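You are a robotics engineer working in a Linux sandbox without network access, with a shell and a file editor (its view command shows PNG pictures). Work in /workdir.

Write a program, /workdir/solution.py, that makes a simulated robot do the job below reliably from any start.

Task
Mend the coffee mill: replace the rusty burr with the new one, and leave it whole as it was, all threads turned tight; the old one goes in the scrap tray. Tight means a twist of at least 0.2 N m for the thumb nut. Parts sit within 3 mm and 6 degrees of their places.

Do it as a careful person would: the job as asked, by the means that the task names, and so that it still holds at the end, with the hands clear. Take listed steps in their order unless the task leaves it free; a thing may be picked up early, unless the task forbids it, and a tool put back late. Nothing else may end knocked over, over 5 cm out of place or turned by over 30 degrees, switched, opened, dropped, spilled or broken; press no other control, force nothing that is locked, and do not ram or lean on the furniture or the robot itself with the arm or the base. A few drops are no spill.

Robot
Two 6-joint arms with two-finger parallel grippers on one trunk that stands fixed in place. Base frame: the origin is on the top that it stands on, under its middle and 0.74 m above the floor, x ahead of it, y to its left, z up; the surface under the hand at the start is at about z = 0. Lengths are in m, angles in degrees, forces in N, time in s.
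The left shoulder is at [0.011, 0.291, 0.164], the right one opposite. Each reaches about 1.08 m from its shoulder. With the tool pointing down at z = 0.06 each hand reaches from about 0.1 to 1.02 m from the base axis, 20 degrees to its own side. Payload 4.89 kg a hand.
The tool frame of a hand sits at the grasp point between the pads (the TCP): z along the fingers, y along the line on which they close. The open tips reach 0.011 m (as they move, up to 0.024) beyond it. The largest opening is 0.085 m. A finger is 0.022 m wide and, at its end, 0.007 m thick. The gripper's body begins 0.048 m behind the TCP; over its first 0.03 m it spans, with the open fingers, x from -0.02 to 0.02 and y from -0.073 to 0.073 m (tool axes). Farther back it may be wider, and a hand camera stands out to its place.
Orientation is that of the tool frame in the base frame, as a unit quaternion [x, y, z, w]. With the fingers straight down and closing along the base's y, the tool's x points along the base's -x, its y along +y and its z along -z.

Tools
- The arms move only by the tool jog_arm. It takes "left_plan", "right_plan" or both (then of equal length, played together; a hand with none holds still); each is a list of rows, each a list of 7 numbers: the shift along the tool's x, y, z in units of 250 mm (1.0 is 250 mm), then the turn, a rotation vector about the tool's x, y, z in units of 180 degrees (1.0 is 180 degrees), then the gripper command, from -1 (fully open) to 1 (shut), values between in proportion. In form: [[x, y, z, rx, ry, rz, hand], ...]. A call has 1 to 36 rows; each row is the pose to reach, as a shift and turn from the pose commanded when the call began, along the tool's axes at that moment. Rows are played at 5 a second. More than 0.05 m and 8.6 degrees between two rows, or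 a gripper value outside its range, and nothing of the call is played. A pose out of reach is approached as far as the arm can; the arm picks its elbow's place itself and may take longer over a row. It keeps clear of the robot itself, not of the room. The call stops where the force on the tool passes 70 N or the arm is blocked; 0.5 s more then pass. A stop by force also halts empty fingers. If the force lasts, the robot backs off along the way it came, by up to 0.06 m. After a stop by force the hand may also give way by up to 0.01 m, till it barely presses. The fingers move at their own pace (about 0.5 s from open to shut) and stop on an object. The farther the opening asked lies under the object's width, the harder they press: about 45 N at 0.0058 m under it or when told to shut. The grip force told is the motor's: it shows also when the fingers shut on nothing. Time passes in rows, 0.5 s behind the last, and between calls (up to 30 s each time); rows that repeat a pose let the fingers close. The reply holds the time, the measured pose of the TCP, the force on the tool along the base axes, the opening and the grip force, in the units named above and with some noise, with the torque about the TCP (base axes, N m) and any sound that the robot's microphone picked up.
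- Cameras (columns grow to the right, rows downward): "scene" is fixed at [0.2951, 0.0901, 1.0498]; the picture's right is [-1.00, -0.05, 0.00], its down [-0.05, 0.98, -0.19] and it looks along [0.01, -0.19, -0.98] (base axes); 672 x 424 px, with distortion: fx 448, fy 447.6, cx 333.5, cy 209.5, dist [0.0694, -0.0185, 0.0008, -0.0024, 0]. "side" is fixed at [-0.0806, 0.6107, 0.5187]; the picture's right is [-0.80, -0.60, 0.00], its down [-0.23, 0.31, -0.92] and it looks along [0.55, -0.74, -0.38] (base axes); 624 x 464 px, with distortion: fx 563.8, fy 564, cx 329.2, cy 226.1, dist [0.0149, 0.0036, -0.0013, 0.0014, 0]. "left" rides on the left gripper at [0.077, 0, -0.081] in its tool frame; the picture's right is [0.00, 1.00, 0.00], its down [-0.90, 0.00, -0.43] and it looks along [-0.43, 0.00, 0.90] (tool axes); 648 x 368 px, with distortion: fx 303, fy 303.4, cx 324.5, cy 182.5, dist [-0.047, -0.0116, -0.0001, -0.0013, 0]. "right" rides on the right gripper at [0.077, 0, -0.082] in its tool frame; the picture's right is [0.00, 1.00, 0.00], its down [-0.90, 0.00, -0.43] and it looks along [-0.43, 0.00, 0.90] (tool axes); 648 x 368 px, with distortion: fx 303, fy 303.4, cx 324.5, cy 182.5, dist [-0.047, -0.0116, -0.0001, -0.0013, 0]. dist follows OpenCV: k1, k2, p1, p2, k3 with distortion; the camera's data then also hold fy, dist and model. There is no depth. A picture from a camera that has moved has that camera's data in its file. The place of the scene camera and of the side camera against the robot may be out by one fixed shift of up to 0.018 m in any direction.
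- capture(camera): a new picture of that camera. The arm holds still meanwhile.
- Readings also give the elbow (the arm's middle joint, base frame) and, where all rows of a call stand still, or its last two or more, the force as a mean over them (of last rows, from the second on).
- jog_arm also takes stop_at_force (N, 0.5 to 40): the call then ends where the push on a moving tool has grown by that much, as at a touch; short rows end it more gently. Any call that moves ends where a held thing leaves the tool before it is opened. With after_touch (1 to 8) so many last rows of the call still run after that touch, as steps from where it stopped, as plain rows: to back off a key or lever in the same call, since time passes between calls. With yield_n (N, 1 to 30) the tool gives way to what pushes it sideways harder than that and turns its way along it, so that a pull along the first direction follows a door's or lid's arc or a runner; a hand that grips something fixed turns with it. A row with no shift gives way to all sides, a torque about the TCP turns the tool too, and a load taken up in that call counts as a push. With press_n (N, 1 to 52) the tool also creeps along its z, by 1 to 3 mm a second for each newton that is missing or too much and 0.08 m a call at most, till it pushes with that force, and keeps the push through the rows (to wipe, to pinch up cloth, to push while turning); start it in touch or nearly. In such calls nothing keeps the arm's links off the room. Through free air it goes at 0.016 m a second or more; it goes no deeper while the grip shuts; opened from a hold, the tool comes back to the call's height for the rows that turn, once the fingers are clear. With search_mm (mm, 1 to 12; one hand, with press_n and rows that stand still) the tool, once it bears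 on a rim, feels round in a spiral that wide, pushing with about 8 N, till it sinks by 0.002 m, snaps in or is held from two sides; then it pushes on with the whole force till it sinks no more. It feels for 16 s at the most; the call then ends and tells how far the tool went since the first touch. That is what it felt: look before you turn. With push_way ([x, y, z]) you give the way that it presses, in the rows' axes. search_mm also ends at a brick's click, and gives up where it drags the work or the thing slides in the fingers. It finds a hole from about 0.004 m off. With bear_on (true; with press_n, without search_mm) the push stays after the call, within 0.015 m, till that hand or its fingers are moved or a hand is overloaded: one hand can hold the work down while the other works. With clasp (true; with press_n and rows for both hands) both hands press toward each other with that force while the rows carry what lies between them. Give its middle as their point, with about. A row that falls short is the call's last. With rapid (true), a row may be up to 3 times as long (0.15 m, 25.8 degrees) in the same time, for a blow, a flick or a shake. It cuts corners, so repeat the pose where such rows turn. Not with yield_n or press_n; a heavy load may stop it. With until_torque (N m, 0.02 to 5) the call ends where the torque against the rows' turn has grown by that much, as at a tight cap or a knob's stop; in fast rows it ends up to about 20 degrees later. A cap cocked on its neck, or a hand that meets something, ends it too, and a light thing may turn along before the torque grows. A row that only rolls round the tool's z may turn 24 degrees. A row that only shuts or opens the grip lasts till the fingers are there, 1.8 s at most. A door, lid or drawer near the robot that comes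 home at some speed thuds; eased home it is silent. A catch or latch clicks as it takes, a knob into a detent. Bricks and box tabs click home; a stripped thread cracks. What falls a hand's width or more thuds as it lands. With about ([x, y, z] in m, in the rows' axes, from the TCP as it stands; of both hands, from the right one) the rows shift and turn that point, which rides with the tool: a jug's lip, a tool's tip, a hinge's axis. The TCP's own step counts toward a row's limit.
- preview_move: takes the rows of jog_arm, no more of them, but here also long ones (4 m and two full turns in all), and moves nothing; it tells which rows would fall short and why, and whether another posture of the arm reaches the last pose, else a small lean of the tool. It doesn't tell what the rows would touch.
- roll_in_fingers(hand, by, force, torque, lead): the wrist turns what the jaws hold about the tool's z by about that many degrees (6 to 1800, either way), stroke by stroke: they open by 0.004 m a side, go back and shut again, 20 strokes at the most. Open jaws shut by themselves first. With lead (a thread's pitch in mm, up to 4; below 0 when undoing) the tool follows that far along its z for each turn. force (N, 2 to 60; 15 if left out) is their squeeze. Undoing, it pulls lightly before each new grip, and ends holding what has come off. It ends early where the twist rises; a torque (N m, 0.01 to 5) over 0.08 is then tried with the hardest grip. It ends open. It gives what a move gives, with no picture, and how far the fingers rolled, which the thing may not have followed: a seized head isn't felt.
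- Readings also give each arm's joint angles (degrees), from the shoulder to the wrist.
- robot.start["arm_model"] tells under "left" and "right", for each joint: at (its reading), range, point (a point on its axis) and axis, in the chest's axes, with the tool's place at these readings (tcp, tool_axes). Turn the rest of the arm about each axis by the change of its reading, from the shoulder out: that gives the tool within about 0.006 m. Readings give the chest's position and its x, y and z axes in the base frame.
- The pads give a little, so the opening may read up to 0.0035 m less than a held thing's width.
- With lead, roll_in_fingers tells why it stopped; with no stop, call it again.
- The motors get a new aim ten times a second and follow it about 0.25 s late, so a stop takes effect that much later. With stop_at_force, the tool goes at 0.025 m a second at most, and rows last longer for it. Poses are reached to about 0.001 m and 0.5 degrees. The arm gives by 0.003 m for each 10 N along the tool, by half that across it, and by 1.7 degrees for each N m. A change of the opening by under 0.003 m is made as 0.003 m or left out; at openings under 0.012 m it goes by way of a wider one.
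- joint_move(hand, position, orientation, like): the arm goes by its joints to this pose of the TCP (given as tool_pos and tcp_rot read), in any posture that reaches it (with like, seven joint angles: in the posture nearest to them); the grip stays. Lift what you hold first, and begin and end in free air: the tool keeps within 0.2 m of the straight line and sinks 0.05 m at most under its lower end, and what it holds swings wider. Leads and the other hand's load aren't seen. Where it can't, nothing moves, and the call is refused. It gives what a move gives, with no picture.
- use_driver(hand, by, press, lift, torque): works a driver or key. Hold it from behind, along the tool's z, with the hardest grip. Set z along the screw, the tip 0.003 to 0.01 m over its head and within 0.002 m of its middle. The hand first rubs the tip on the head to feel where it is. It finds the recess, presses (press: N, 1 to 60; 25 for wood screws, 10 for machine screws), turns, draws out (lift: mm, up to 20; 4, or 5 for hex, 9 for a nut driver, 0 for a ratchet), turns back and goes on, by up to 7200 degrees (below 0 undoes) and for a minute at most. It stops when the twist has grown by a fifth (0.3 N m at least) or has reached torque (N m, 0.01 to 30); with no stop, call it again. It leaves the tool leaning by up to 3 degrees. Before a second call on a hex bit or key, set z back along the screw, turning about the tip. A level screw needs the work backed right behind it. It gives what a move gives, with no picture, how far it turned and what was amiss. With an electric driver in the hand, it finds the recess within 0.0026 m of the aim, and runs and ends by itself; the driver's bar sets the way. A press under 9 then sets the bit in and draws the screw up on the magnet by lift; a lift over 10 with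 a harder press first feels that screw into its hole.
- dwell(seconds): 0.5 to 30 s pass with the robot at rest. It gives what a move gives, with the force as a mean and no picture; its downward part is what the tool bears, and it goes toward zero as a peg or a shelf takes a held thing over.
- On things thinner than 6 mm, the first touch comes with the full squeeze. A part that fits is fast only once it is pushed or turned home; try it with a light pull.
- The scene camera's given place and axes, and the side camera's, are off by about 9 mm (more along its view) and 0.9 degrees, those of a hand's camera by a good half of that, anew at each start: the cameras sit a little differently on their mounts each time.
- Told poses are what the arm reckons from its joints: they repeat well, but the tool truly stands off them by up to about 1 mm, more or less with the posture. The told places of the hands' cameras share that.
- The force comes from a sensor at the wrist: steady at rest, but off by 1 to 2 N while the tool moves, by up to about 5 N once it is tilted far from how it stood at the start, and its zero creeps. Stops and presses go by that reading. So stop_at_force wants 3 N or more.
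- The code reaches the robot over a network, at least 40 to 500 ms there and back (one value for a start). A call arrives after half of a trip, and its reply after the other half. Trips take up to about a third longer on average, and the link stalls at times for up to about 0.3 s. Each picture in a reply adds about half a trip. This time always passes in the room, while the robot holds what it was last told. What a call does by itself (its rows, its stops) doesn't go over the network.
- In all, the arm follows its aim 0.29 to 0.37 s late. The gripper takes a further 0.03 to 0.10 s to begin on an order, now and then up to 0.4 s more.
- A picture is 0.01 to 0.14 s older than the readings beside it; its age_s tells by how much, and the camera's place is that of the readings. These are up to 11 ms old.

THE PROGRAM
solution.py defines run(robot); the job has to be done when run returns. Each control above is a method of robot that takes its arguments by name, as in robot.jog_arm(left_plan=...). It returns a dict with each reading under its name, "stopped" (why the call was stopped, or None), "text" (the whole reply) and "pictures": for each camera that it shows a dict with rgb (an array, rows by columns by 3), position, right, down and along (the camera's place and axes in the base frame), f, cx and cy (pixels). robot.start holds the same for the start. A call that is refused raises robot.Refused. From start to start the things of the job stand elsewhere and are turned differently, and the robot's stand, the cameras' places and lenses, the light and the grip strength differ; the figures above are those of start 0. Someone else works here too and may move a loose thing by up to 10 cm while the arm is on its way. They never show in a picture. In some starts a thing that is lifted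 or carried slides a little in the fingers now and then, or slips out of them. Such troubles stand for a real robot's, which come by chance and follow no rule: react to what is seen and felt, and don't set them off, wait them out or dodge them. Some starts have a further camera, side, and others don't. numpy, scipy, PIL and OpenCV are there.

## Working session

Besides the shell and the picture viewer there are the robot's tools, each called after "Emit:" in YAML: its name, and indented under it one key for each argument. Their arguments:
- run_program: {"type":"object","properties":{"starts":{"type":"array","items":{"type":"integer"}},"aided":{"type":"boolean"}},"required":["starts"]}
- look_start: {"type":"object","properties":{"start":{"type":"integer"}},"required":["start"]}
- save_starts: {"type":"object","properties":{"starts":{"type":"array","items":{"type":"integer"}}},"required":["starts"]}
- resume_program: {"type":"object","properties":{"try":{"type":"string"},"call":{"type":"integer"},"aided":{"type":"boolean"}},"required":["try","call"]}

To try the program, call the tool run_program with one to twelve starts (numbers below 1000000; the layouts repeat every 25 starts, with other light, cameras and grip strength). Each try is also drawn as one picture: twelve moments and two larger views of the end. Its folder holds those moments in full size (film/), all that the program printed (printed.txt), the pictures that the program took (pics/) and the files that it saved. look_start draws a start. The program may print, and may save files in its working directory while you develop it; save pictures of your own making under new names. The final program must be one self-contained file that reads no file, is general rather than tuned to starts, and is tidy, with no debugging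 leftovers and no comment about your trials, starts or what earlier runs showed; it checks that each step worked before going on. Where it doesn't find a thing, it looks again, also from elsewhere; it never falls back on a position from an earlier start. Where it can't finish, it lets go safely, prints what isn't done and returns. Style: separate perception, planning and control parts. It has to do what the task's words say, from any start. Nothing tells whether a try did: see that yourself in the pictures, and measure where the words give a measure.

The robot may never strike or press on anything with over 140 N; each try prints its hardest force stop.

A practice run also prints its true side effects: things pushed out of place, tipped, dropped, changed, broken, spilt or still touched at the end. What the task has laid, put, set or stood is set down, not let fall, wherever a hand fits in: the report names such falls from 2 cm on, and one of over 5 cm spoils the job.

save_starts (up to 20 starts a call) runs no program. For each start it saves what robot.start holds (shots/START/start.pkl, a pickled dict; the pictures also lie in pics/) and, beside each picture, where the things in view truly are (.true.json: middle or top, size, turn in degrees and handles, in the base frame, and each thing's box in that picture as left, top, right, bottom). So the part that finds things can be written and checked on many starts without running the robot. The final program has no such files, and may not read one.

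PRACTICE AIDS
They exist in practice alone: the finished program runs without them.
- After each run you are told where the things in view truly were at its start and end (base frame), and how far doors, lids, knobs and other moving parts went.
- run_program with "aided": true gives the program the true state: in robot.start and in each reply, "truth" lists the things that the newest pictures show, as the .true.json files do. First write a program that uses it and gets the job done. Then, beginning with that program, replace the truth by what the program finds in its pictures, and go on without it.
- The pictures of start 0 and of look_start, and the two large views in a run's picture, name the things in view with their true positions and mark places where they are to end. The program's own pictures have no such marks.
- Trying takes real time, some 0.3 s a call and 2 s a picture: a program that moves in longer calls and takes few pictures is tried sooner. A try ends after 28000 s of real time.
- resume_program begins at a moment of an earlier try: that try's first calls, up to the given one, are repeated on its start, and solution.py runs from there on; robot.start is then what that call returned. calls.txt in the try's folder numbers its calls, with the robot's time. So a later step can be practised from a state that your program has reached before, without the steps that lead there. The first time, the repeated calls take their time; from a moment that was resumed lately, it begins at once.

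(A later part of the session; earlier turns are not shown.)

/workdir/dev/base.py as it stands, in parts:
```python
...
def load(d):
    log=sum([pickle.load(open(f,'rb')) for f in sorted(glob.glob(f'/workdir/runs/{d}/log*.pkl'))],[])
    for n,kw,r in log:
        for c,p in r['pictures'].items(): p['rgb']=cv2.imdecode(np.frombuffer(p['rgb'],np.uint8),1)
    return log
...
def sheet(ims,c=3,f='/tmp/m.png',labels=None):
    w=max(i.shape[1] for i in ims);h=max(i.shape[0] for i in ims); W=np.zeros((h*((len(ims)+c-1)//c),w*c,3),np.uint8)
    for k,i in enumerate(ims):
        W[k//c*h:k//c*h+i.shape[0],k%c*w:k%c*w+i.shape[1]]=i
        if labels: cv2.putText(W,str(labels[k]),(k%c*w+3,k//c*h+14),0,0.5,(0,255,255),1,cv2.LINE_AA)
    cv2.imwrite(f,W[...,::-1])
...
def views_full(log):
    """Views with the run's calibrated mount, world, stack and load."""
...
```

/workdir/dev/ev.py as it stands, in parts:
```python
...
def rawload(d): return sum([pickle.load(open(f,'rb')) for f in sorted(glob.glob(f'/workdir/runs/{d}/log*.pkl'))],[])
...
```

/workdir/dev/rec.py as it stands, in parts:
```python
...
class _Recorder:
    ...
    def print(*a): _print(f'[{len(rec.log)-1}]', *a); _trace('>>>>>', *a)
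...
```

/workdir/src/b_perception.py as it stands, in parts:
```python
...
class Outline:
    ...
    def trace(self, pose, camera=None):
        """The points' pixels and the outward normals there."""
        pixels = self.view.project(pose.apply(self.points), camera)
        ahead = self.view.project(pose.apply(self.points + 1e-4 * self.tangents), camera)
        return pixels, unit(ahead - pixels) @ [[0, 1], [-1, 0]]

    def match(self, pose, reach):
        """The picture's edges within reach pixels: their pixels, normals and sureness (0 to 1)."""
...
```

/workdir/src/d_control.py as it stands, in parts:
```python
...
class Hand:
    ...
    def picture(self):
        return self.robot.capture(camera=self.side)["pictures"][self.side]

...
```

```bash
cd /workdir && cat > dev/tr.sh <<'EOF'
#!/bin/bash
# tr.sh run from to
awk -v a=$2 -v b=$3 '/^[0-9]/{n=$1} n>=a && n<=b' /workdir/runs/$1/trace.txt | grep -v " capture$" | grep -v "${4:-xxxx}" | sed -E 's/^([0-9]+) ([a-z_]+\/)*([a-z_]+\/[a-z_]+) t [0-9.]+/\1 \3/; s/stopped in row/STOP/; s/\(left hand\): the force on the tool changed.*//; s/ q6 [-0-9.]+//; s/the left tool went since the first touch/went/; s/ [0-9.]+s$//; s/      /  /' | cut -c1-170
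EOF
chmod +x dev/tr.sh; dev/tr.sh 012_start1 137 149 "find \(scrap\|thumb\|crank\|cover\|hopper\|rusty\|leaf\)"; echo; dev/tr.sh 012_start1 212 226 "find \(scrap\|thumb\|crank\|hopper\|rusty\|leaf\)"; echo; dev/tr.sh 012_start6 126 142 "find \(scrap\|thumb\|crank\|cover\|rusty\|leaf\)"; echo; dev/tr.sh 012_start11 122 135 "find \(scrap\|thumb\|crank\|cover\|hopper\|rusty\|leaf\)"
```

```text
137 carry_over/go_over l [0.3921, -0.1769, 0.2402] F [0.6, 0.4, -0.5] Tz -0.06 w 0.036 g 35.8
  find mill box True u0.73 [0.3862, -0.1825, 0.0] y38.1 t0.0 ERR [0.2, -0.5, 0.0] y0.1 truetilt 0
  load new burr u0.77 slip [-0.4, -0.9, -0.4] [-0.2, 0.1, -0.5] [0.3871, -0.1819, 0.2155] y-6.9 t0.7 ERR [1.1, 0.1, 0.5] y-0.0 truetilt 0
139 put_on/slide l [0.3914, -0.1777, 0.2233] F [1.1, -0.4, 0.3] Tz -0.15 w 0.036 g 35.1
140 put_on/slide l [0.3923, -0.1777, 0.2159] F [0.3, -1.2, 0.0] Tz -0.16 w 0.036 g 35.9 STOP 6 
141 put_on/feel_for_hole l [0.3921, -0.1773, 0.1489] F [0.9, -0.8, 0.5] Tz -0.15 w 0.036 g 35.1
142 put_on/slide l [0.3918, -0.1775, 0.1479] F [0.3, -0.6, 0.0] Tz -0.11 w 0.036 g 35.6 STOP 2 
143 put_on/slide l [0.3919, -0.1777, 0.238] F [1.1, -0.5, -0.5] Tz -0.16 w 0.036 g 35.0
>>>>> Trying again: the new burr did not go down to its seat.
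144 carry_over/go_over l [0.392, -0.1779, 0.2401] F [1.5, -0.9, -0.5] Tz -0.22 w 0.036 g 35.6
  find mill box True u0.71 [0.3863, -0.1826, 0.0] y38.1 t0.0 ERR [0.3, -0.6, 0.0] y0.1 truetilt 0
  load new burr u0.78 slip [-0.5, -1.0, -0.4] [-0.2, -0.0, -0.4] [0.3871, -0.1831, 0.2153] y-6.9 t0.2 ERR [1.1, -0.1, 0.3] y0.0 truetilt 0
146 put_on/slide l [0.3922, -0.1782, 0.2231] F [0.4, -0.7, -0.4] Tz -0.12 w 0.036 g 35.5
147 put_on/slide l [0.3922, -0.1777, 0.2114] F [-1.2, 0.5, -0.2] Tz -0.09 w 0.036 g 35.8
148 put_on/slide l [0.3919, -0.178, 0.2042] F [0.6, 0.1, 0.0] Tz -0.14 w 0.036 g 35.4 STOP 4 
149 put_on/slide l [0.3925, -0.1779, 0.2381] F [0.8, -0.6, -0.6] Tz -0.15 w 0.036 g 35.3
>>>>> Trying again: the new burr did not go down to its seat.

212 pick/set_opening l [0.4654, -0.0255, 0.044] F [-0.2, -0.4, 1.1] Tz -0.01 w 0.0241 g 35.8
213 take_up/slide l [0.4652, -0.0255, 0.1035] F [-1.0, -1.1, 0.1] Tz -0.03 w 0.0241 g 36.0
214 carry_over/go_over l [0.3864, -0.1838, 0.2577] F [0.2, -0.8, -0.1] Tz -0.02 w 0.0241 g 35.7
  find mill box True u0.83 [0.3861, -0.1827, 0.0] y38.3 t0.0 ERR [0.1, 0.3, 0.0] y0.3 truetilt 0
  load cover u0.99 slip [0.1, -1.1, 0.3] [0.1, -0.1, 0.0] [0.3867, -0.1843, 0.2139] y38.0 t0.3 ERR [0.7, -0.3, -0.6] y-0.0 truetilt 0
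216 put_on/slide l [0.3854, -0.1829, 0.2409] F [-0.6, -0.5, -0.9] Tz -0.01 w 0.0241 g 36.2
217 put_on/slide l [0.386, -0.1832, 0.2299] F [0.2, 0.2, -0.3] Tz -0.02 w 0.0241 g 36.0
218 put_on/slide l [0.3864, -0.1827, 0.2169] F [0.0, 0.3, -0.8] Tz -0.04 w 0.0241 g 35.5 STOP 5 
219 put_on/slide l [0.3853, -0.1832, 0.2562] F [-0.6, 0.2, -0.3] Tz -0.03 w 0.0241 g 36.1
>>>>> Trying again: the cover did not go down to its seat.
220 carry_over/go_over l [0.3857, -0.1833, 0.2583] F [0.2, 0.4, -0.5] Tz -0.04 w 0.0241 g 36.0
  find mill box True u0.81 [0.386, -0.1824, 0.0] y38.3 t0.0 ERR [-0.0, 0.6, 0.0] y0.3 truetilt 0
  load cover u0.97 slip [0.1, -1.1, 0.3] [0.1, -0.2, 0.0] [0.3858, -0.1835, 0.2141] y38.0 t0.3 ERR [0.8, -0.5, -0.4] y0.0 truetilt 0
222 put_on/slide l [0.3847, -0.1825, 0.2413] F [-0.4, -0.3, -0.7] Tz -0.02 w 0.0241 g 35.7
223 put_on/slide l [0.3858, -0.1831, 0.2303] F [1.1, 0.3, -0.2] Tz -0.02 w 0.0241 g 35.7
224 put_on/slide l [0.3864, -0.1828, 0.179] F [0.1, -0.4, 1.5] Tz -0.02 w 0.0241 g 35.8 STOP 11 
225 let_go/set_opening l [0.3864, -0.1828, 0.179] F [-0.3, -0.7, 1.6] Tz -0.01 w 0.0439 g 0.1
226 put_on/slide l [0.3861, -0.1825, 0.199] F [-0.7, -0.3, 0.6] Tz -0.04 w 0.0439 g 0.1

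126 take_up/slide l [0.1661, 0.03, 0.1249] F [-0.2, 2.6, -2.4] Tz 0.27 w 0.0048 g 41.8
127 carry_over/go_over l [0.2664, -0.1056, 0.2778] F [-1.3, 2.0, -2.5] Tz 0.37 w 0.0048 g 41.0
  find mill box False u0.36 [0.2906, -0.1386, 0.0] y-29.0 t0.0 ERR [0.6, -1.6, 0.0] y0.0 truetilt 0
129 hunt/go_over l [0.3494, -0.0123, 0.3608] F [-1.4, 1.4, -3.1] Tz 0.28 w 0.0048 g 42.1
  find mill box True u0.91 [0.2907, -0.1394, 0.0] y-29.0 t0.0 ERR [0.7, -2.4, 0.0] y0.0 truetilt 0
>>>>> Trying again: the mill box did not show where it was expected.
131 carry_over/go_over l [0.2662, -0.1061, 0.2774] F [-1.0, 1.9, -2.5] Tz 0.32 w 0.0048 g 40.8
  find mill box False u0.36 [0.2907, -0.1394, 0.0] y-29.0 t0.0 ERR [0.7, -2.4, 0.0] y0.0 truetilt 0
133 hunt/go_over l [0.3491, -0.0139, 0.3599] F [-1.3, 1.5, -2.9] Tz 0.31 w 0.0048 g 41.4
  find mill box True u0.91 [0.2908, -0.1394, 0.0] y-29.0 t0.0 ERR [0.8, -2.4, 0.0] y0.0 truetilt 0
>>>>> Trying again: the mill box did not show where it was expected.
135 carry_over/go_over l [0.2671, -0.1055, 0.2781] F [-1.0, 2.2, -2.4] Tz 0.32 w 0.0048 g 41.4
  find mill box True u0.40 [0.2906, -0.1391, 0.0] y-29.1 t0.0 ERR [0.6, -2.1, 0.0] y-0.1 truetilt 0
  load hopper u0.99 slip [-0.2, -0.2, -0.3] [0.0, 0.5, 0.0] [0.2911, -0.1398, 0.2145] y-29.0 t0.4 ERR [0.1, -0.8, 0.5] y0.0 truetilt 0
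137 put_on/slide l [0.267, -0.1058, 0.2618] F [-1.0, 2.1, -2.4] Tz 0.34 w 0.0048 g 41.3
138 put_on/slide l [0.2673, -0.1059, 0.2498] F [-1.1, 1.8, -2.6] Tz 0.32 w 0.0048 g 42.0
139 put_on/slide l [0.2666, -0.1052, 0.1591] F [-1.1, 2.5, -2.1] Tz 0.32 w 0.0048 g 41.5 STOP 20 
140 put_on/slide l [0.267, -0.1054, 0.2758] F [-1.1, 2.2, -3.2] Tz 0.31 w 0.0048 g 41.4
>>>>> Trying again: the hopper did not go down to its seat.
141 carry_over/go_over l [0.2669, -0.1054, 0.2783] F [-0.9, 2.1, -2.8] Tz 0.31 w 0.0048 g 40.9
  find mill box True u0.40 [0.2907, -0.1389, 0.0] y-28.9 t0.0 ERR [0.7, -1.9, 0.0] y0.1 truetilt 0
  load hopper u0.94 slip [0.1, -0.3, -0.2] [0.0, 0.8, 0.1] [0.2905, -0.1408, 0.2152] y-29.5 t1.0 ERR [-0.5, -0.8, 1.2] y-0.0 truetilt 1

122 pick/set_opening l [0.2708, -0.0462, 0.0252] F [-0.3, -1.0, 0.4] Tz -0.06 w 0.0368 g 36.6
123 take_up/slide l [0.2709, -0.0461, 0.0844] F [-0.4, -0.8, -2.3] Tz -0.05 w 0.0368 g 36.6
124 carry_over/go_over l [0.2055, -0.1779, 0.239] F [-0.5, -1.8, -1.6] Tz -0.09 w 0.0368 g 35.9
  find mill box True u0.93 [0.2007, -0.1833, 0.0] y12.9 t0.0 ERR [0.7, -1.3, 0.0] y-0.1 truetilt 0
  load new burr u0.77 slip [-0.9, -1.0, -0.6] [-0.2, 0.7, -0.4] [0.2008, -0.1837, 0.2144] y42.8 t1.1 ERR [0.8, -0.7, 0.4] y0.0 truetilt 0
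126 put_on/slide l [0.2055, -0.1777, 0.2223] F [-0.5, -1.8, -1.3] Tz -0.09 w 0.0368 g 36.6
127 put_on/slide l [0.2061, -0.1781, 0.2109] F [-0.2, -1.5, -1.4] Tz -0.08 w 0.0368 g 37.1
128 put_on/slide l [0.206, -0.1781, 0.2048] F [-0.3, -2.2, -1.9] Tz -0.14 w 0.0368 g 36.2 STOP 4 
129 put_on/slide l [0.2058, -0.178, 0.2371] F [-0.2, -1.8, -2.0] Tz -0.13 w 0.0368 g 36.2
>>>>> Trying again: the new burr did not go down to its seat.
130 carry_over/go_over l [0.2069, -0.1783, 0.2386] F [0.0, -1.8, -1.5] Tz -0.13 w 0.0368 g 36.6
  find mill box True u0.84 [0.2004, -0.1836, 0.0] y13.0 t0.0 ERR [0.4, -1.6, 0.0] y-0.0 truetilt 0
  load new burr u0.77 slip [-0.9, -1.0, -0.6] [-0.2, 0.5, -0.4] [0.202, -0.1848, 0.2139] y43.2 t0.4 ERR [0.0, -1.8, 0.9] y-0.0 truetilt 1
132 put_on/slide l [0.2065, -0.1784, 0.2217] F [0.2, -2.2, -1.8] Tz -0.16 w 0.0368 g 36.8
133 put_on/slide l [0.2058, -0.1783, 0.2163] F [0.2, -1.6, -2.0] Tz -0.13 w 0.0368 g 36.7 STOP 6 
134 put_on/feel_for_hole l [0.2049, -0.1779, 0.1529] F [-0.3, -1.7, -1.3] Tz -0.11 w 0.0368 g 36.2 went: [-0.0005, 0.0003, -0.0514]
135 put_on/slide l [0.2051, -0.1777, 0.1154] F [-0.8, -1.5, 2.4] Tz -0.11 w 0.0368 g 36.9
```

```bash
cd /workdir && dev/tr.sh 012_start3 104 118 "find \(scrap\|thumb\|crank\|cover\|hopper\|rusty\|leaf\)"; echo; dev/tr.sh 012_start17 123 131 "find \(scrap\|thumb\|crank\|cover\|rusty\)"; cat > /tmp/a.py <<'EOF'
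exec(open('/workdir/dev/base.py').read())
V=views_full(load('012_start4')); A=[v for k,v in V.items() if 110<k<124][:6]
V=views_full(load('012_start7')); A+=[v for k,v in V.items() if k in(87,131,135,136)][:3]
sheet([v.picture['rgb'][::-1,::-1] for v in A],3,labels=[v.call for v in A])
EOF
python3 /tmp/a.py
```

```text
  find new burr True u0.78 [0.1712, -0.3331, -0.0] y-0.0 t0.0 ERR [1.2, -0.1, -0.0] y-0.0 truetilt 0
105 reach_round/slide l [0.1719, -0.3332, 0.084] F [-0.2, 0.5, 0.4] Tz 0.02 w 0.052 g 0.0
106 reach_round/slide l [0.1719, -0.3326, 0.0237] F [-0.3, 0.4, 0.4] Tz 0.02 w 0.052 g 0.0
  find new burr True u0.73 [0.1708, -0.3332, -0.0] y-0.0 t0.0 ERR [0.8, -0.2, -0.0] y-0.0 truetilt 0
108 reach_round/slide l [0.1701, -0.3328, 0.0248] F [-0.2, 0.1, 0.5] Tz 0.01 w 0.052 g 0.0
109 pick/set_opening l [0.1701, -0.3328, 0.0249] F [-0.1, 0.2, 0.6] Tz 0.02 w 0.0356 g 41.7
110 take_up/slide l [0.1695, -0.3327, 0.0849] F [0.2, -0.1, -1.5] Tz -0.01 w 0.0356 g 41.4
111 carry_over/go_over l [0.2153, -0.3492, 0.0845] F [-0.2, 0.4, -0.4] Tz 0.01 w 0.0356 g 41.7
  load new burr u0.90 slip [1.1, -0.8, -0.9] [-0.3, 1.1, 0.0] [0.2172, -0.3491, 0.0605] y-14.7 t1.4 ERR [1.2, -0.1, 0.5] y0.0 truetilt 0
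113 set_down/slide l [0.215, -0.3499, 0.0547] F [0.0, 0.4, -1.1] Tz 0.01 w 0.0356 g 41.6
114 set_down/slide l [0.2157, -0.3506, 0.0249] F [0.3, -0.1, 2.3] Tz 0.01 w 0.0356 g 41.1
115 let_go/set_opening l [0.2155, -0.3505, 0.0235] F [-0.2, 0.1, 0.7] Tz 0.03 w 0.0524 g 0.0
116 set_down/slide l [0.2152, -0.3504, 0.0833] F [-0.3, 0.4, -0.2] Tz -0.01 w 0.0524 g 0.1
  find new burr True u0.73 [0.2165, -0.351, -0.0] y-15.0 t0.0 ERR [0.5, -0.0, -0.0] y-0.0 truetilt 0
>>>>> Stopped: the left arm has no clear way. Not done: put the new burr on; put the hopper on; put the cover on; put the crank on; start the thumb nut; tighten the thumb
118 withdraw/slide l [0.2148, -0.3505, 0.3399] F [0.2, -0.3, 0.3] Tz -0.01 w 0.0524 g 0.1

  find hopper True u0.88 [0.53, 0.0921, 0.0] y45.0 t0.0 ERR [-1.0, -1.9, 0.0] y-0.0 truetilt 0
>>>>> Trying again: the hopper has moved.
124 reach_round/go_over l [0.4988, 0.1182, 0.1245] F [1.0, -0.3, -0.4] Tz -0.07 w 0.0152 g 0.1
  find hopper True u1.00 [0.5302, 0.0922, -0.0] y45.0 t0.0 ERR [-0.8, -1.8, -0.0] y-0.0 truetilt 0
126 reach_round/slide l [0.4992, 0.1185, 0.0638] F [1.1, -0.5, -0.4] Tz -0.1 w 0.0152 g 0.1
  find hopper True u1.00 [0.5302, 0.092, -0.0] y45.0 t0.0 ERR [-0.8, -2.0, -0.0] y-0.0 truetilt 0
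128 reach_round/slide l [0.5008, 0.1207, 0.0638] F [0.7, -0.3, -0.2] Tz -0.06 w 0.0152 g 0.1
129 pick/set_opening l [0.5008, 0.1211, 0.0643] F [0.0, 0.4, 1.9] Tz -0.06 w 0.0043 g 34.0
130 take_up/slide l [0.4998, 0.1205, 0.1231] F [0.8, -0.3, -3.7] Tz -0.07 w 0.0043 g 34.3
>>>>> Stopped: the left arm has no clear way. Not done: put the hopper on; put the cover on; put the crank on; start the thumb nut; tighten the thumb nut.
131 rise/slide l [0.4999, 0.1204, 0.2334] F [1.1, -0.7, -3.6] Tz -0.12 w 0.0043 g 34.7
```

View /tmp/m.png

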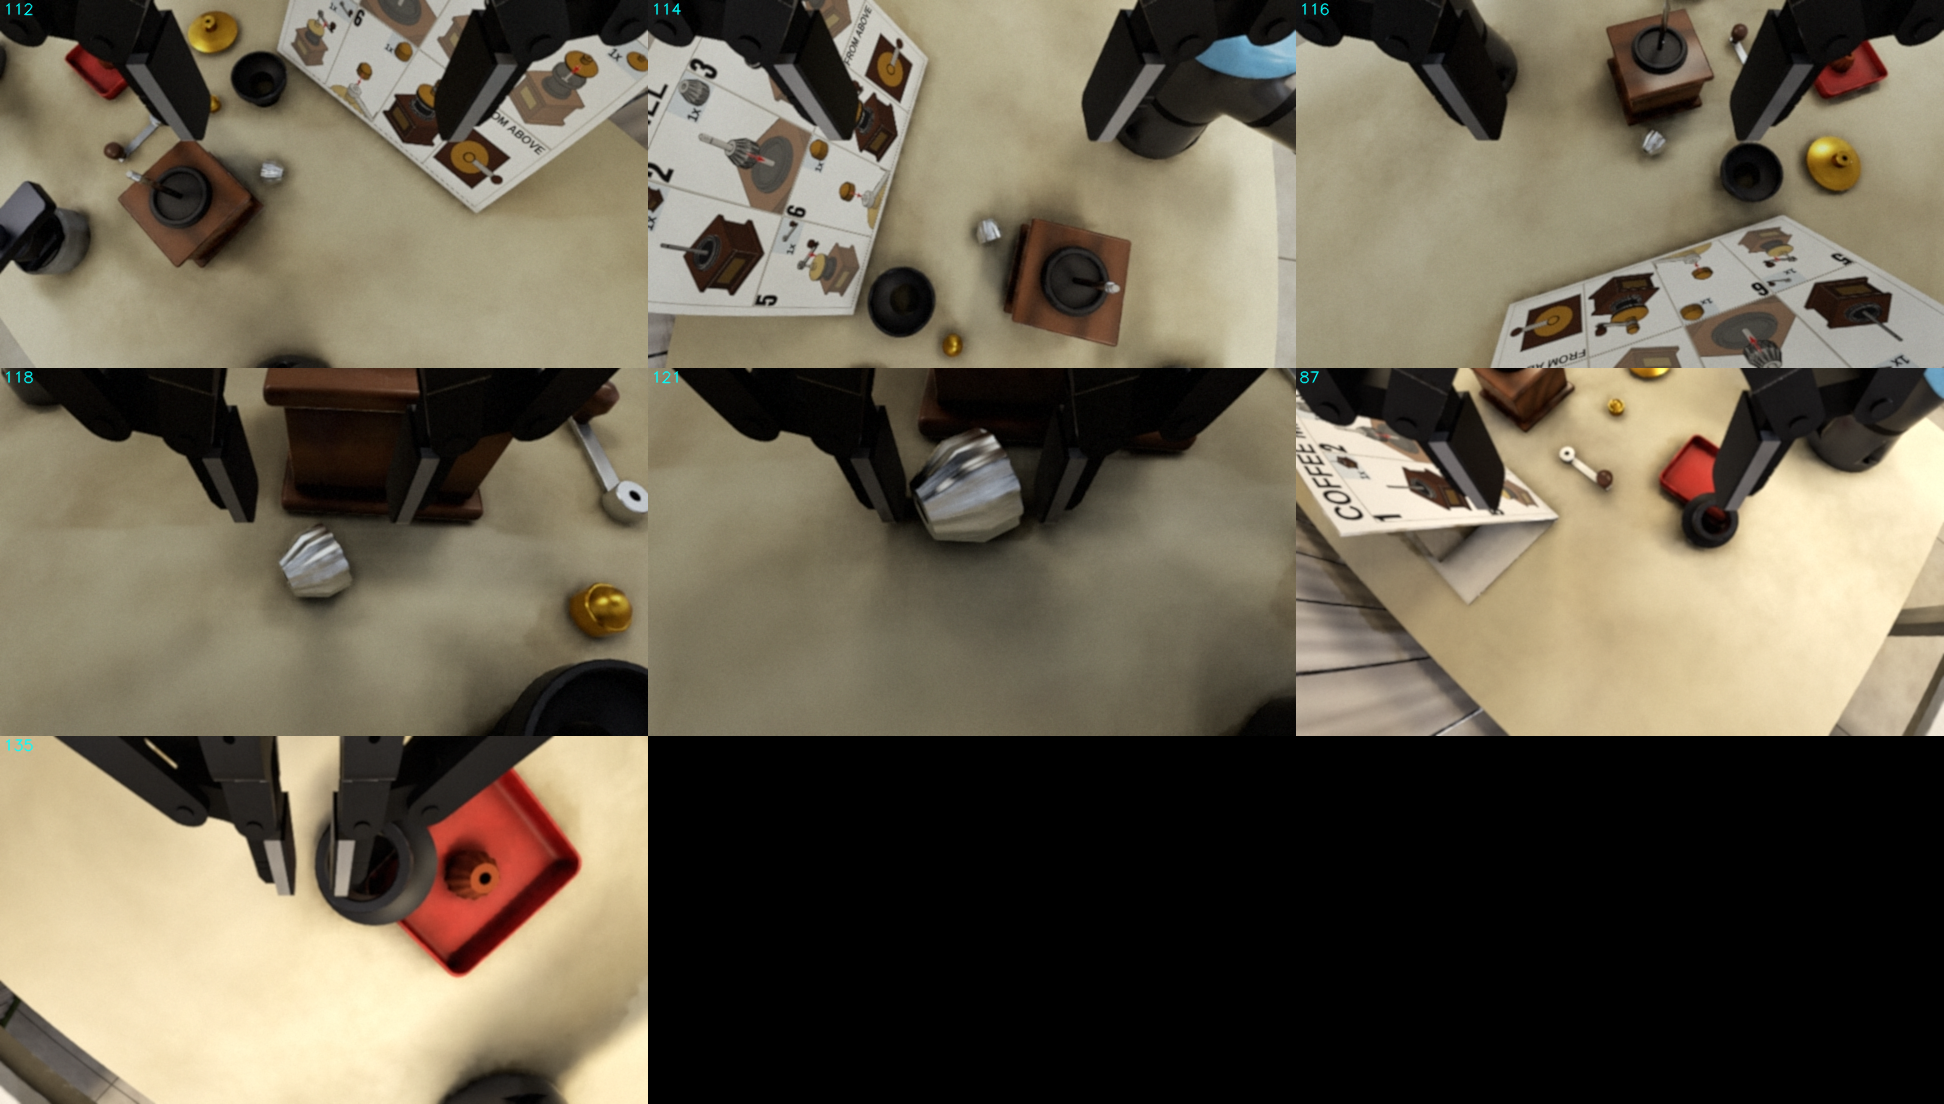

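```bash
cd /workdir && dev/tr.sh 012_start1 259 288 "find \(scrap\|thumb\|cover\|hopper\|rusty\|leaf\)\|w 0.03[78]" | cut -c1-130; cat > /tmp/a.py <<'EOF'
exec(open('/workdir/dev/ev.py').read().split("if __name__")[0])
log=rawload('012_start1')
print([(i,)+tuple((t['yaw'],t['tilt']) for t in log[i][2]['truth'] if t['name']=='mill crank') for i in range(240,288,3)])
import re
from collections import defaultdict
S=defaultdict(list)
for f in glob.glob('runs/012*/trace.txt'):
    ch=''
    for l in open(f):
        if l[0].isdigit(): ch=l.split()[1]; lastfind=None
        m=re.match(r'\s+find (.*) (True|False) u([\d.]+).*ERR \[(.*?)\].*truetilt (\d+)',l)
        if m and 'confirm' in ch and int(m[5])<10: S[m[1]].append((float(m[3]),np.linalg.norm(eval(m[4])[:2])))
        m=re.match(r'\s+load (.*) u([\d.]+).*ERR \[(.*?)\]',l)
        if m: S['load '+m[1]].append((float(m[2]),np.linalg.norm(eval(m[3]))))
        m=re.match(r'\s+crank (True|False) u([\d.]+).*ERR .*\] y(\S+)',l)
        if m: S['onshaft'].append((float(m[2]),abs(float(m[3]))))
for k,v in S.items():
    v=np.array(v); print(k,len(v),'support',np.sort(v[:,0])[:4],np.median(v[:,0]),'err',np.round(np.median(v[:,1]),1),np.round(np.sort(v[:,1])[-4:],1))
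EOF
python3 /tmp/a.py
```

```text
259 start_nut/roll l [0.3853, -0.1814, 0.2139] F [-1.6, 2.5, 1.1] Tz -0.01 w 0.0259 g 35.8
260 nut_is_free/slide l [0.3854, -0.1815, 0.214] F [0.2, 2.8, -6.5] Tz 0.0 w 0.0259 g 35.2
261 nut_is_free/slide l [0.3853, -0.1815, 0.2139] F [-1.0, 4.7, 1.6] Tz 0.0 w 0.0259 g 35.4
262 let_go/set_opening l [0.3854, -0.1814, 0.2139] F [-0.2, -0.2, -0.1] Tz -0.03 w 0.0461 g 0.0
264 stroke/roll l [0.3863, -0.1829, 0.2117] F [-0.6, 6.2, 2.4] Tz 0.01 w 0.0256 g 5.6
266 stroke/roll l [0.3863, -0.1827, 0.2108] F [-3.5, 4.9, 2.1] Tz 0.02 w 0.0259 g 7.3
268 stroke/roll l [0.3859, -0.1826, 0.2093] F [-3.9, 4.8, 2.6] Tz 0.0 w 0.0259 g 7.7
270 stroke/roll l [0.3863, -0.1828, 0.2082] F [-3.6, 5.3, 2.4] Tz 0.01 w 0.0259 g 8.4
272 stroke/roll l [0.386, -0.1826, 0.2069] F [-2.9, 4.2, 1.5] Tz 0.01 w 0.0259 g 7.0
274 stroke/roll l [0.3861, -0.1832, 0.2058] F [1.4, 0.3, 0.3] Tz 0.0 w 0.0259 g 8.6 STOP 16 (left hand): the torque grew by the am
277 tighten_nut/set_opening l [0.3866, -0.1829, 0.2079] F [2.3, 2.3, 0.7] Tz -0.03 w 0.0281 g 36.0
278 tighten_nut/roll l [0.3866, -0.1829, 0.2079] F [1.8, 2.4, 0.0] Tz 0.29 w 0.0281 g 36.1
279 tighten_nut/roll l [0.3867, -0.1829, 0.2078] F [2.1, 2.7, 0.1] Tz 0.26 w 0.0281 g 36.2
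280 tighten_nut/roll l [0.3862, -0.1823, 0.2078] F [2.1, 2.6, 0.5] Tz 0.17 w 0.0281 g 35.4
281 tighten_nut/roll l [0.3865, -0.1826, 0.2078] F [2.2, 2.0, 0.7] Tz 0.08 w 0.0277 g 36.0
282 tighten_nut/roll l [0.3866, -0.1831, 0.2078] F [2.5, 1.6, 0.4] Tz 0.0 w 0.0266 g 35.7
283 tighten_nut/roll l [0.3865, -0.1827, 0.2079] F [2.5, 3.3, 0.1] Tz -0.06 w 0.0259 g 35.7
284 tighten_nut/roll l [0.3866, -0.183, 0.2079] F [1.7, 1.9, 0.5] Tz 0.35 w 0.0259 g 36.1
285 tighten_nut/set_opening l [0.3851, -0.1831, 0.2076] F [-0.5, -0.4, 0.9] Tz -0.02 w 0.0461 g 0.0
286 tighten_nut/slide l [0.3854, -0.1833, 0.2574] F [-0.5, -0.5, -0.4] Tz -0.03 w 0.0461 g 0.1
  find crank True u0.87 [0.3865, -0.1836, 0.0] y38.1 t0.0 ERR [0.5, -0.6, 0.0] y0.1 truetilt 0
  crank True u0.83 [0.3865, -0.1836, 0.168] y-54.4 t0.0 ERR [0.6, -1.0, 0.5] y0.6 truetilt 0
>>>>> The mill is mended.
288 withdraw/slide l [0.3853, -0.1833, 0.3403] F [0.0, -0.1, 0.5] Tz -0.03 w 0.0464 g 0.0
[(240, (-47.0, 0)), (243, (-48.0, 7)), (246, (-48.0, 7)), (249, (-48.0, 7)), (252, (-48.0, 7)), (255, (-48.0, 7)), (258, (-49.0, 7)), (261, (-49.0, 7)), (264, (-49.0, 7)), (267, (-50.0, 7)), (270, (-54.0, 5)), (273, (-54.0, 2)), (276, (-55.0, 0)), (279, (-55.0, 0)), (282, (-55.0, 0)), (285, (-55.0, 0))]
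onshaft 38 support [0.53 0.56 0.58 0.6 ] 0.665 err 0.2 [0.7 0.8 0.8 1.2]
thumb nut 111 support [0.55 0.63 0.66 0.7 ] 0.93 err 1.4 [2.9 3.  3.  4. ]
load thumb nut 13 support [0.44 0.64 0.72 0.72] 0.76 err 1.6 [2.2 3.3 3.8 4.2]
crank 114 support [0.69 0.71 0.72 0.73] 0.85 err 1.3 [3.4 3.4 3.4 3.4]
load crank 13 support [0.51 0.69 0.73 0.73] 0.77 err 6.3 [6.6 6.8 8.2 9.6]
scrap tray 42 support [0.79 0.79 0.81 0.88] 0.945 err 1.0 [2.5 3.3 4.  4.4]
cover 65 support [0.79 0.79 0.83 0.83] 0.96 err 1.0 [2.3 2.3 2.6 2.7]
load cover 15 support [0.92 0.96 0.97 0.98] 1.0 err 1.3 [1.5 1.7 2.  2. ]
new burr 84 support [0.57 0.59 0.59 0.59] 0.77 err 1.1 [2.8 3.  3.  3.2]
hopper 64 support [0.74 0.75 0.76 0.78] 0.96 err 1.3 [2.3 2.3 2.5 2.6]
load hopper 20 support [0.8  0.9  0.94 0.94] 0.985 err 1.3 [2.3 2.9 2.9 8.7]
rusty burr 24 support [0.58 0.62 0.63 0.64] 0.765 err 1.2 [1.8 1.9 2.  2.4]
load rusty burr 12 support [0.64 0.65 0.69 0.7 ] 0.71 err 1.2 [1.4 1.7 2.3 2.5]
mill box 94 support [0.08 0.12 0.13 0.16] 0.795 err 1.6 [2.5 2.5 2.5 9.1]
load new burr 20 support [0.74 0.74 0.75 0.75] 0.78 err 1.4 [1.7 1.8 2.  2.9]
```

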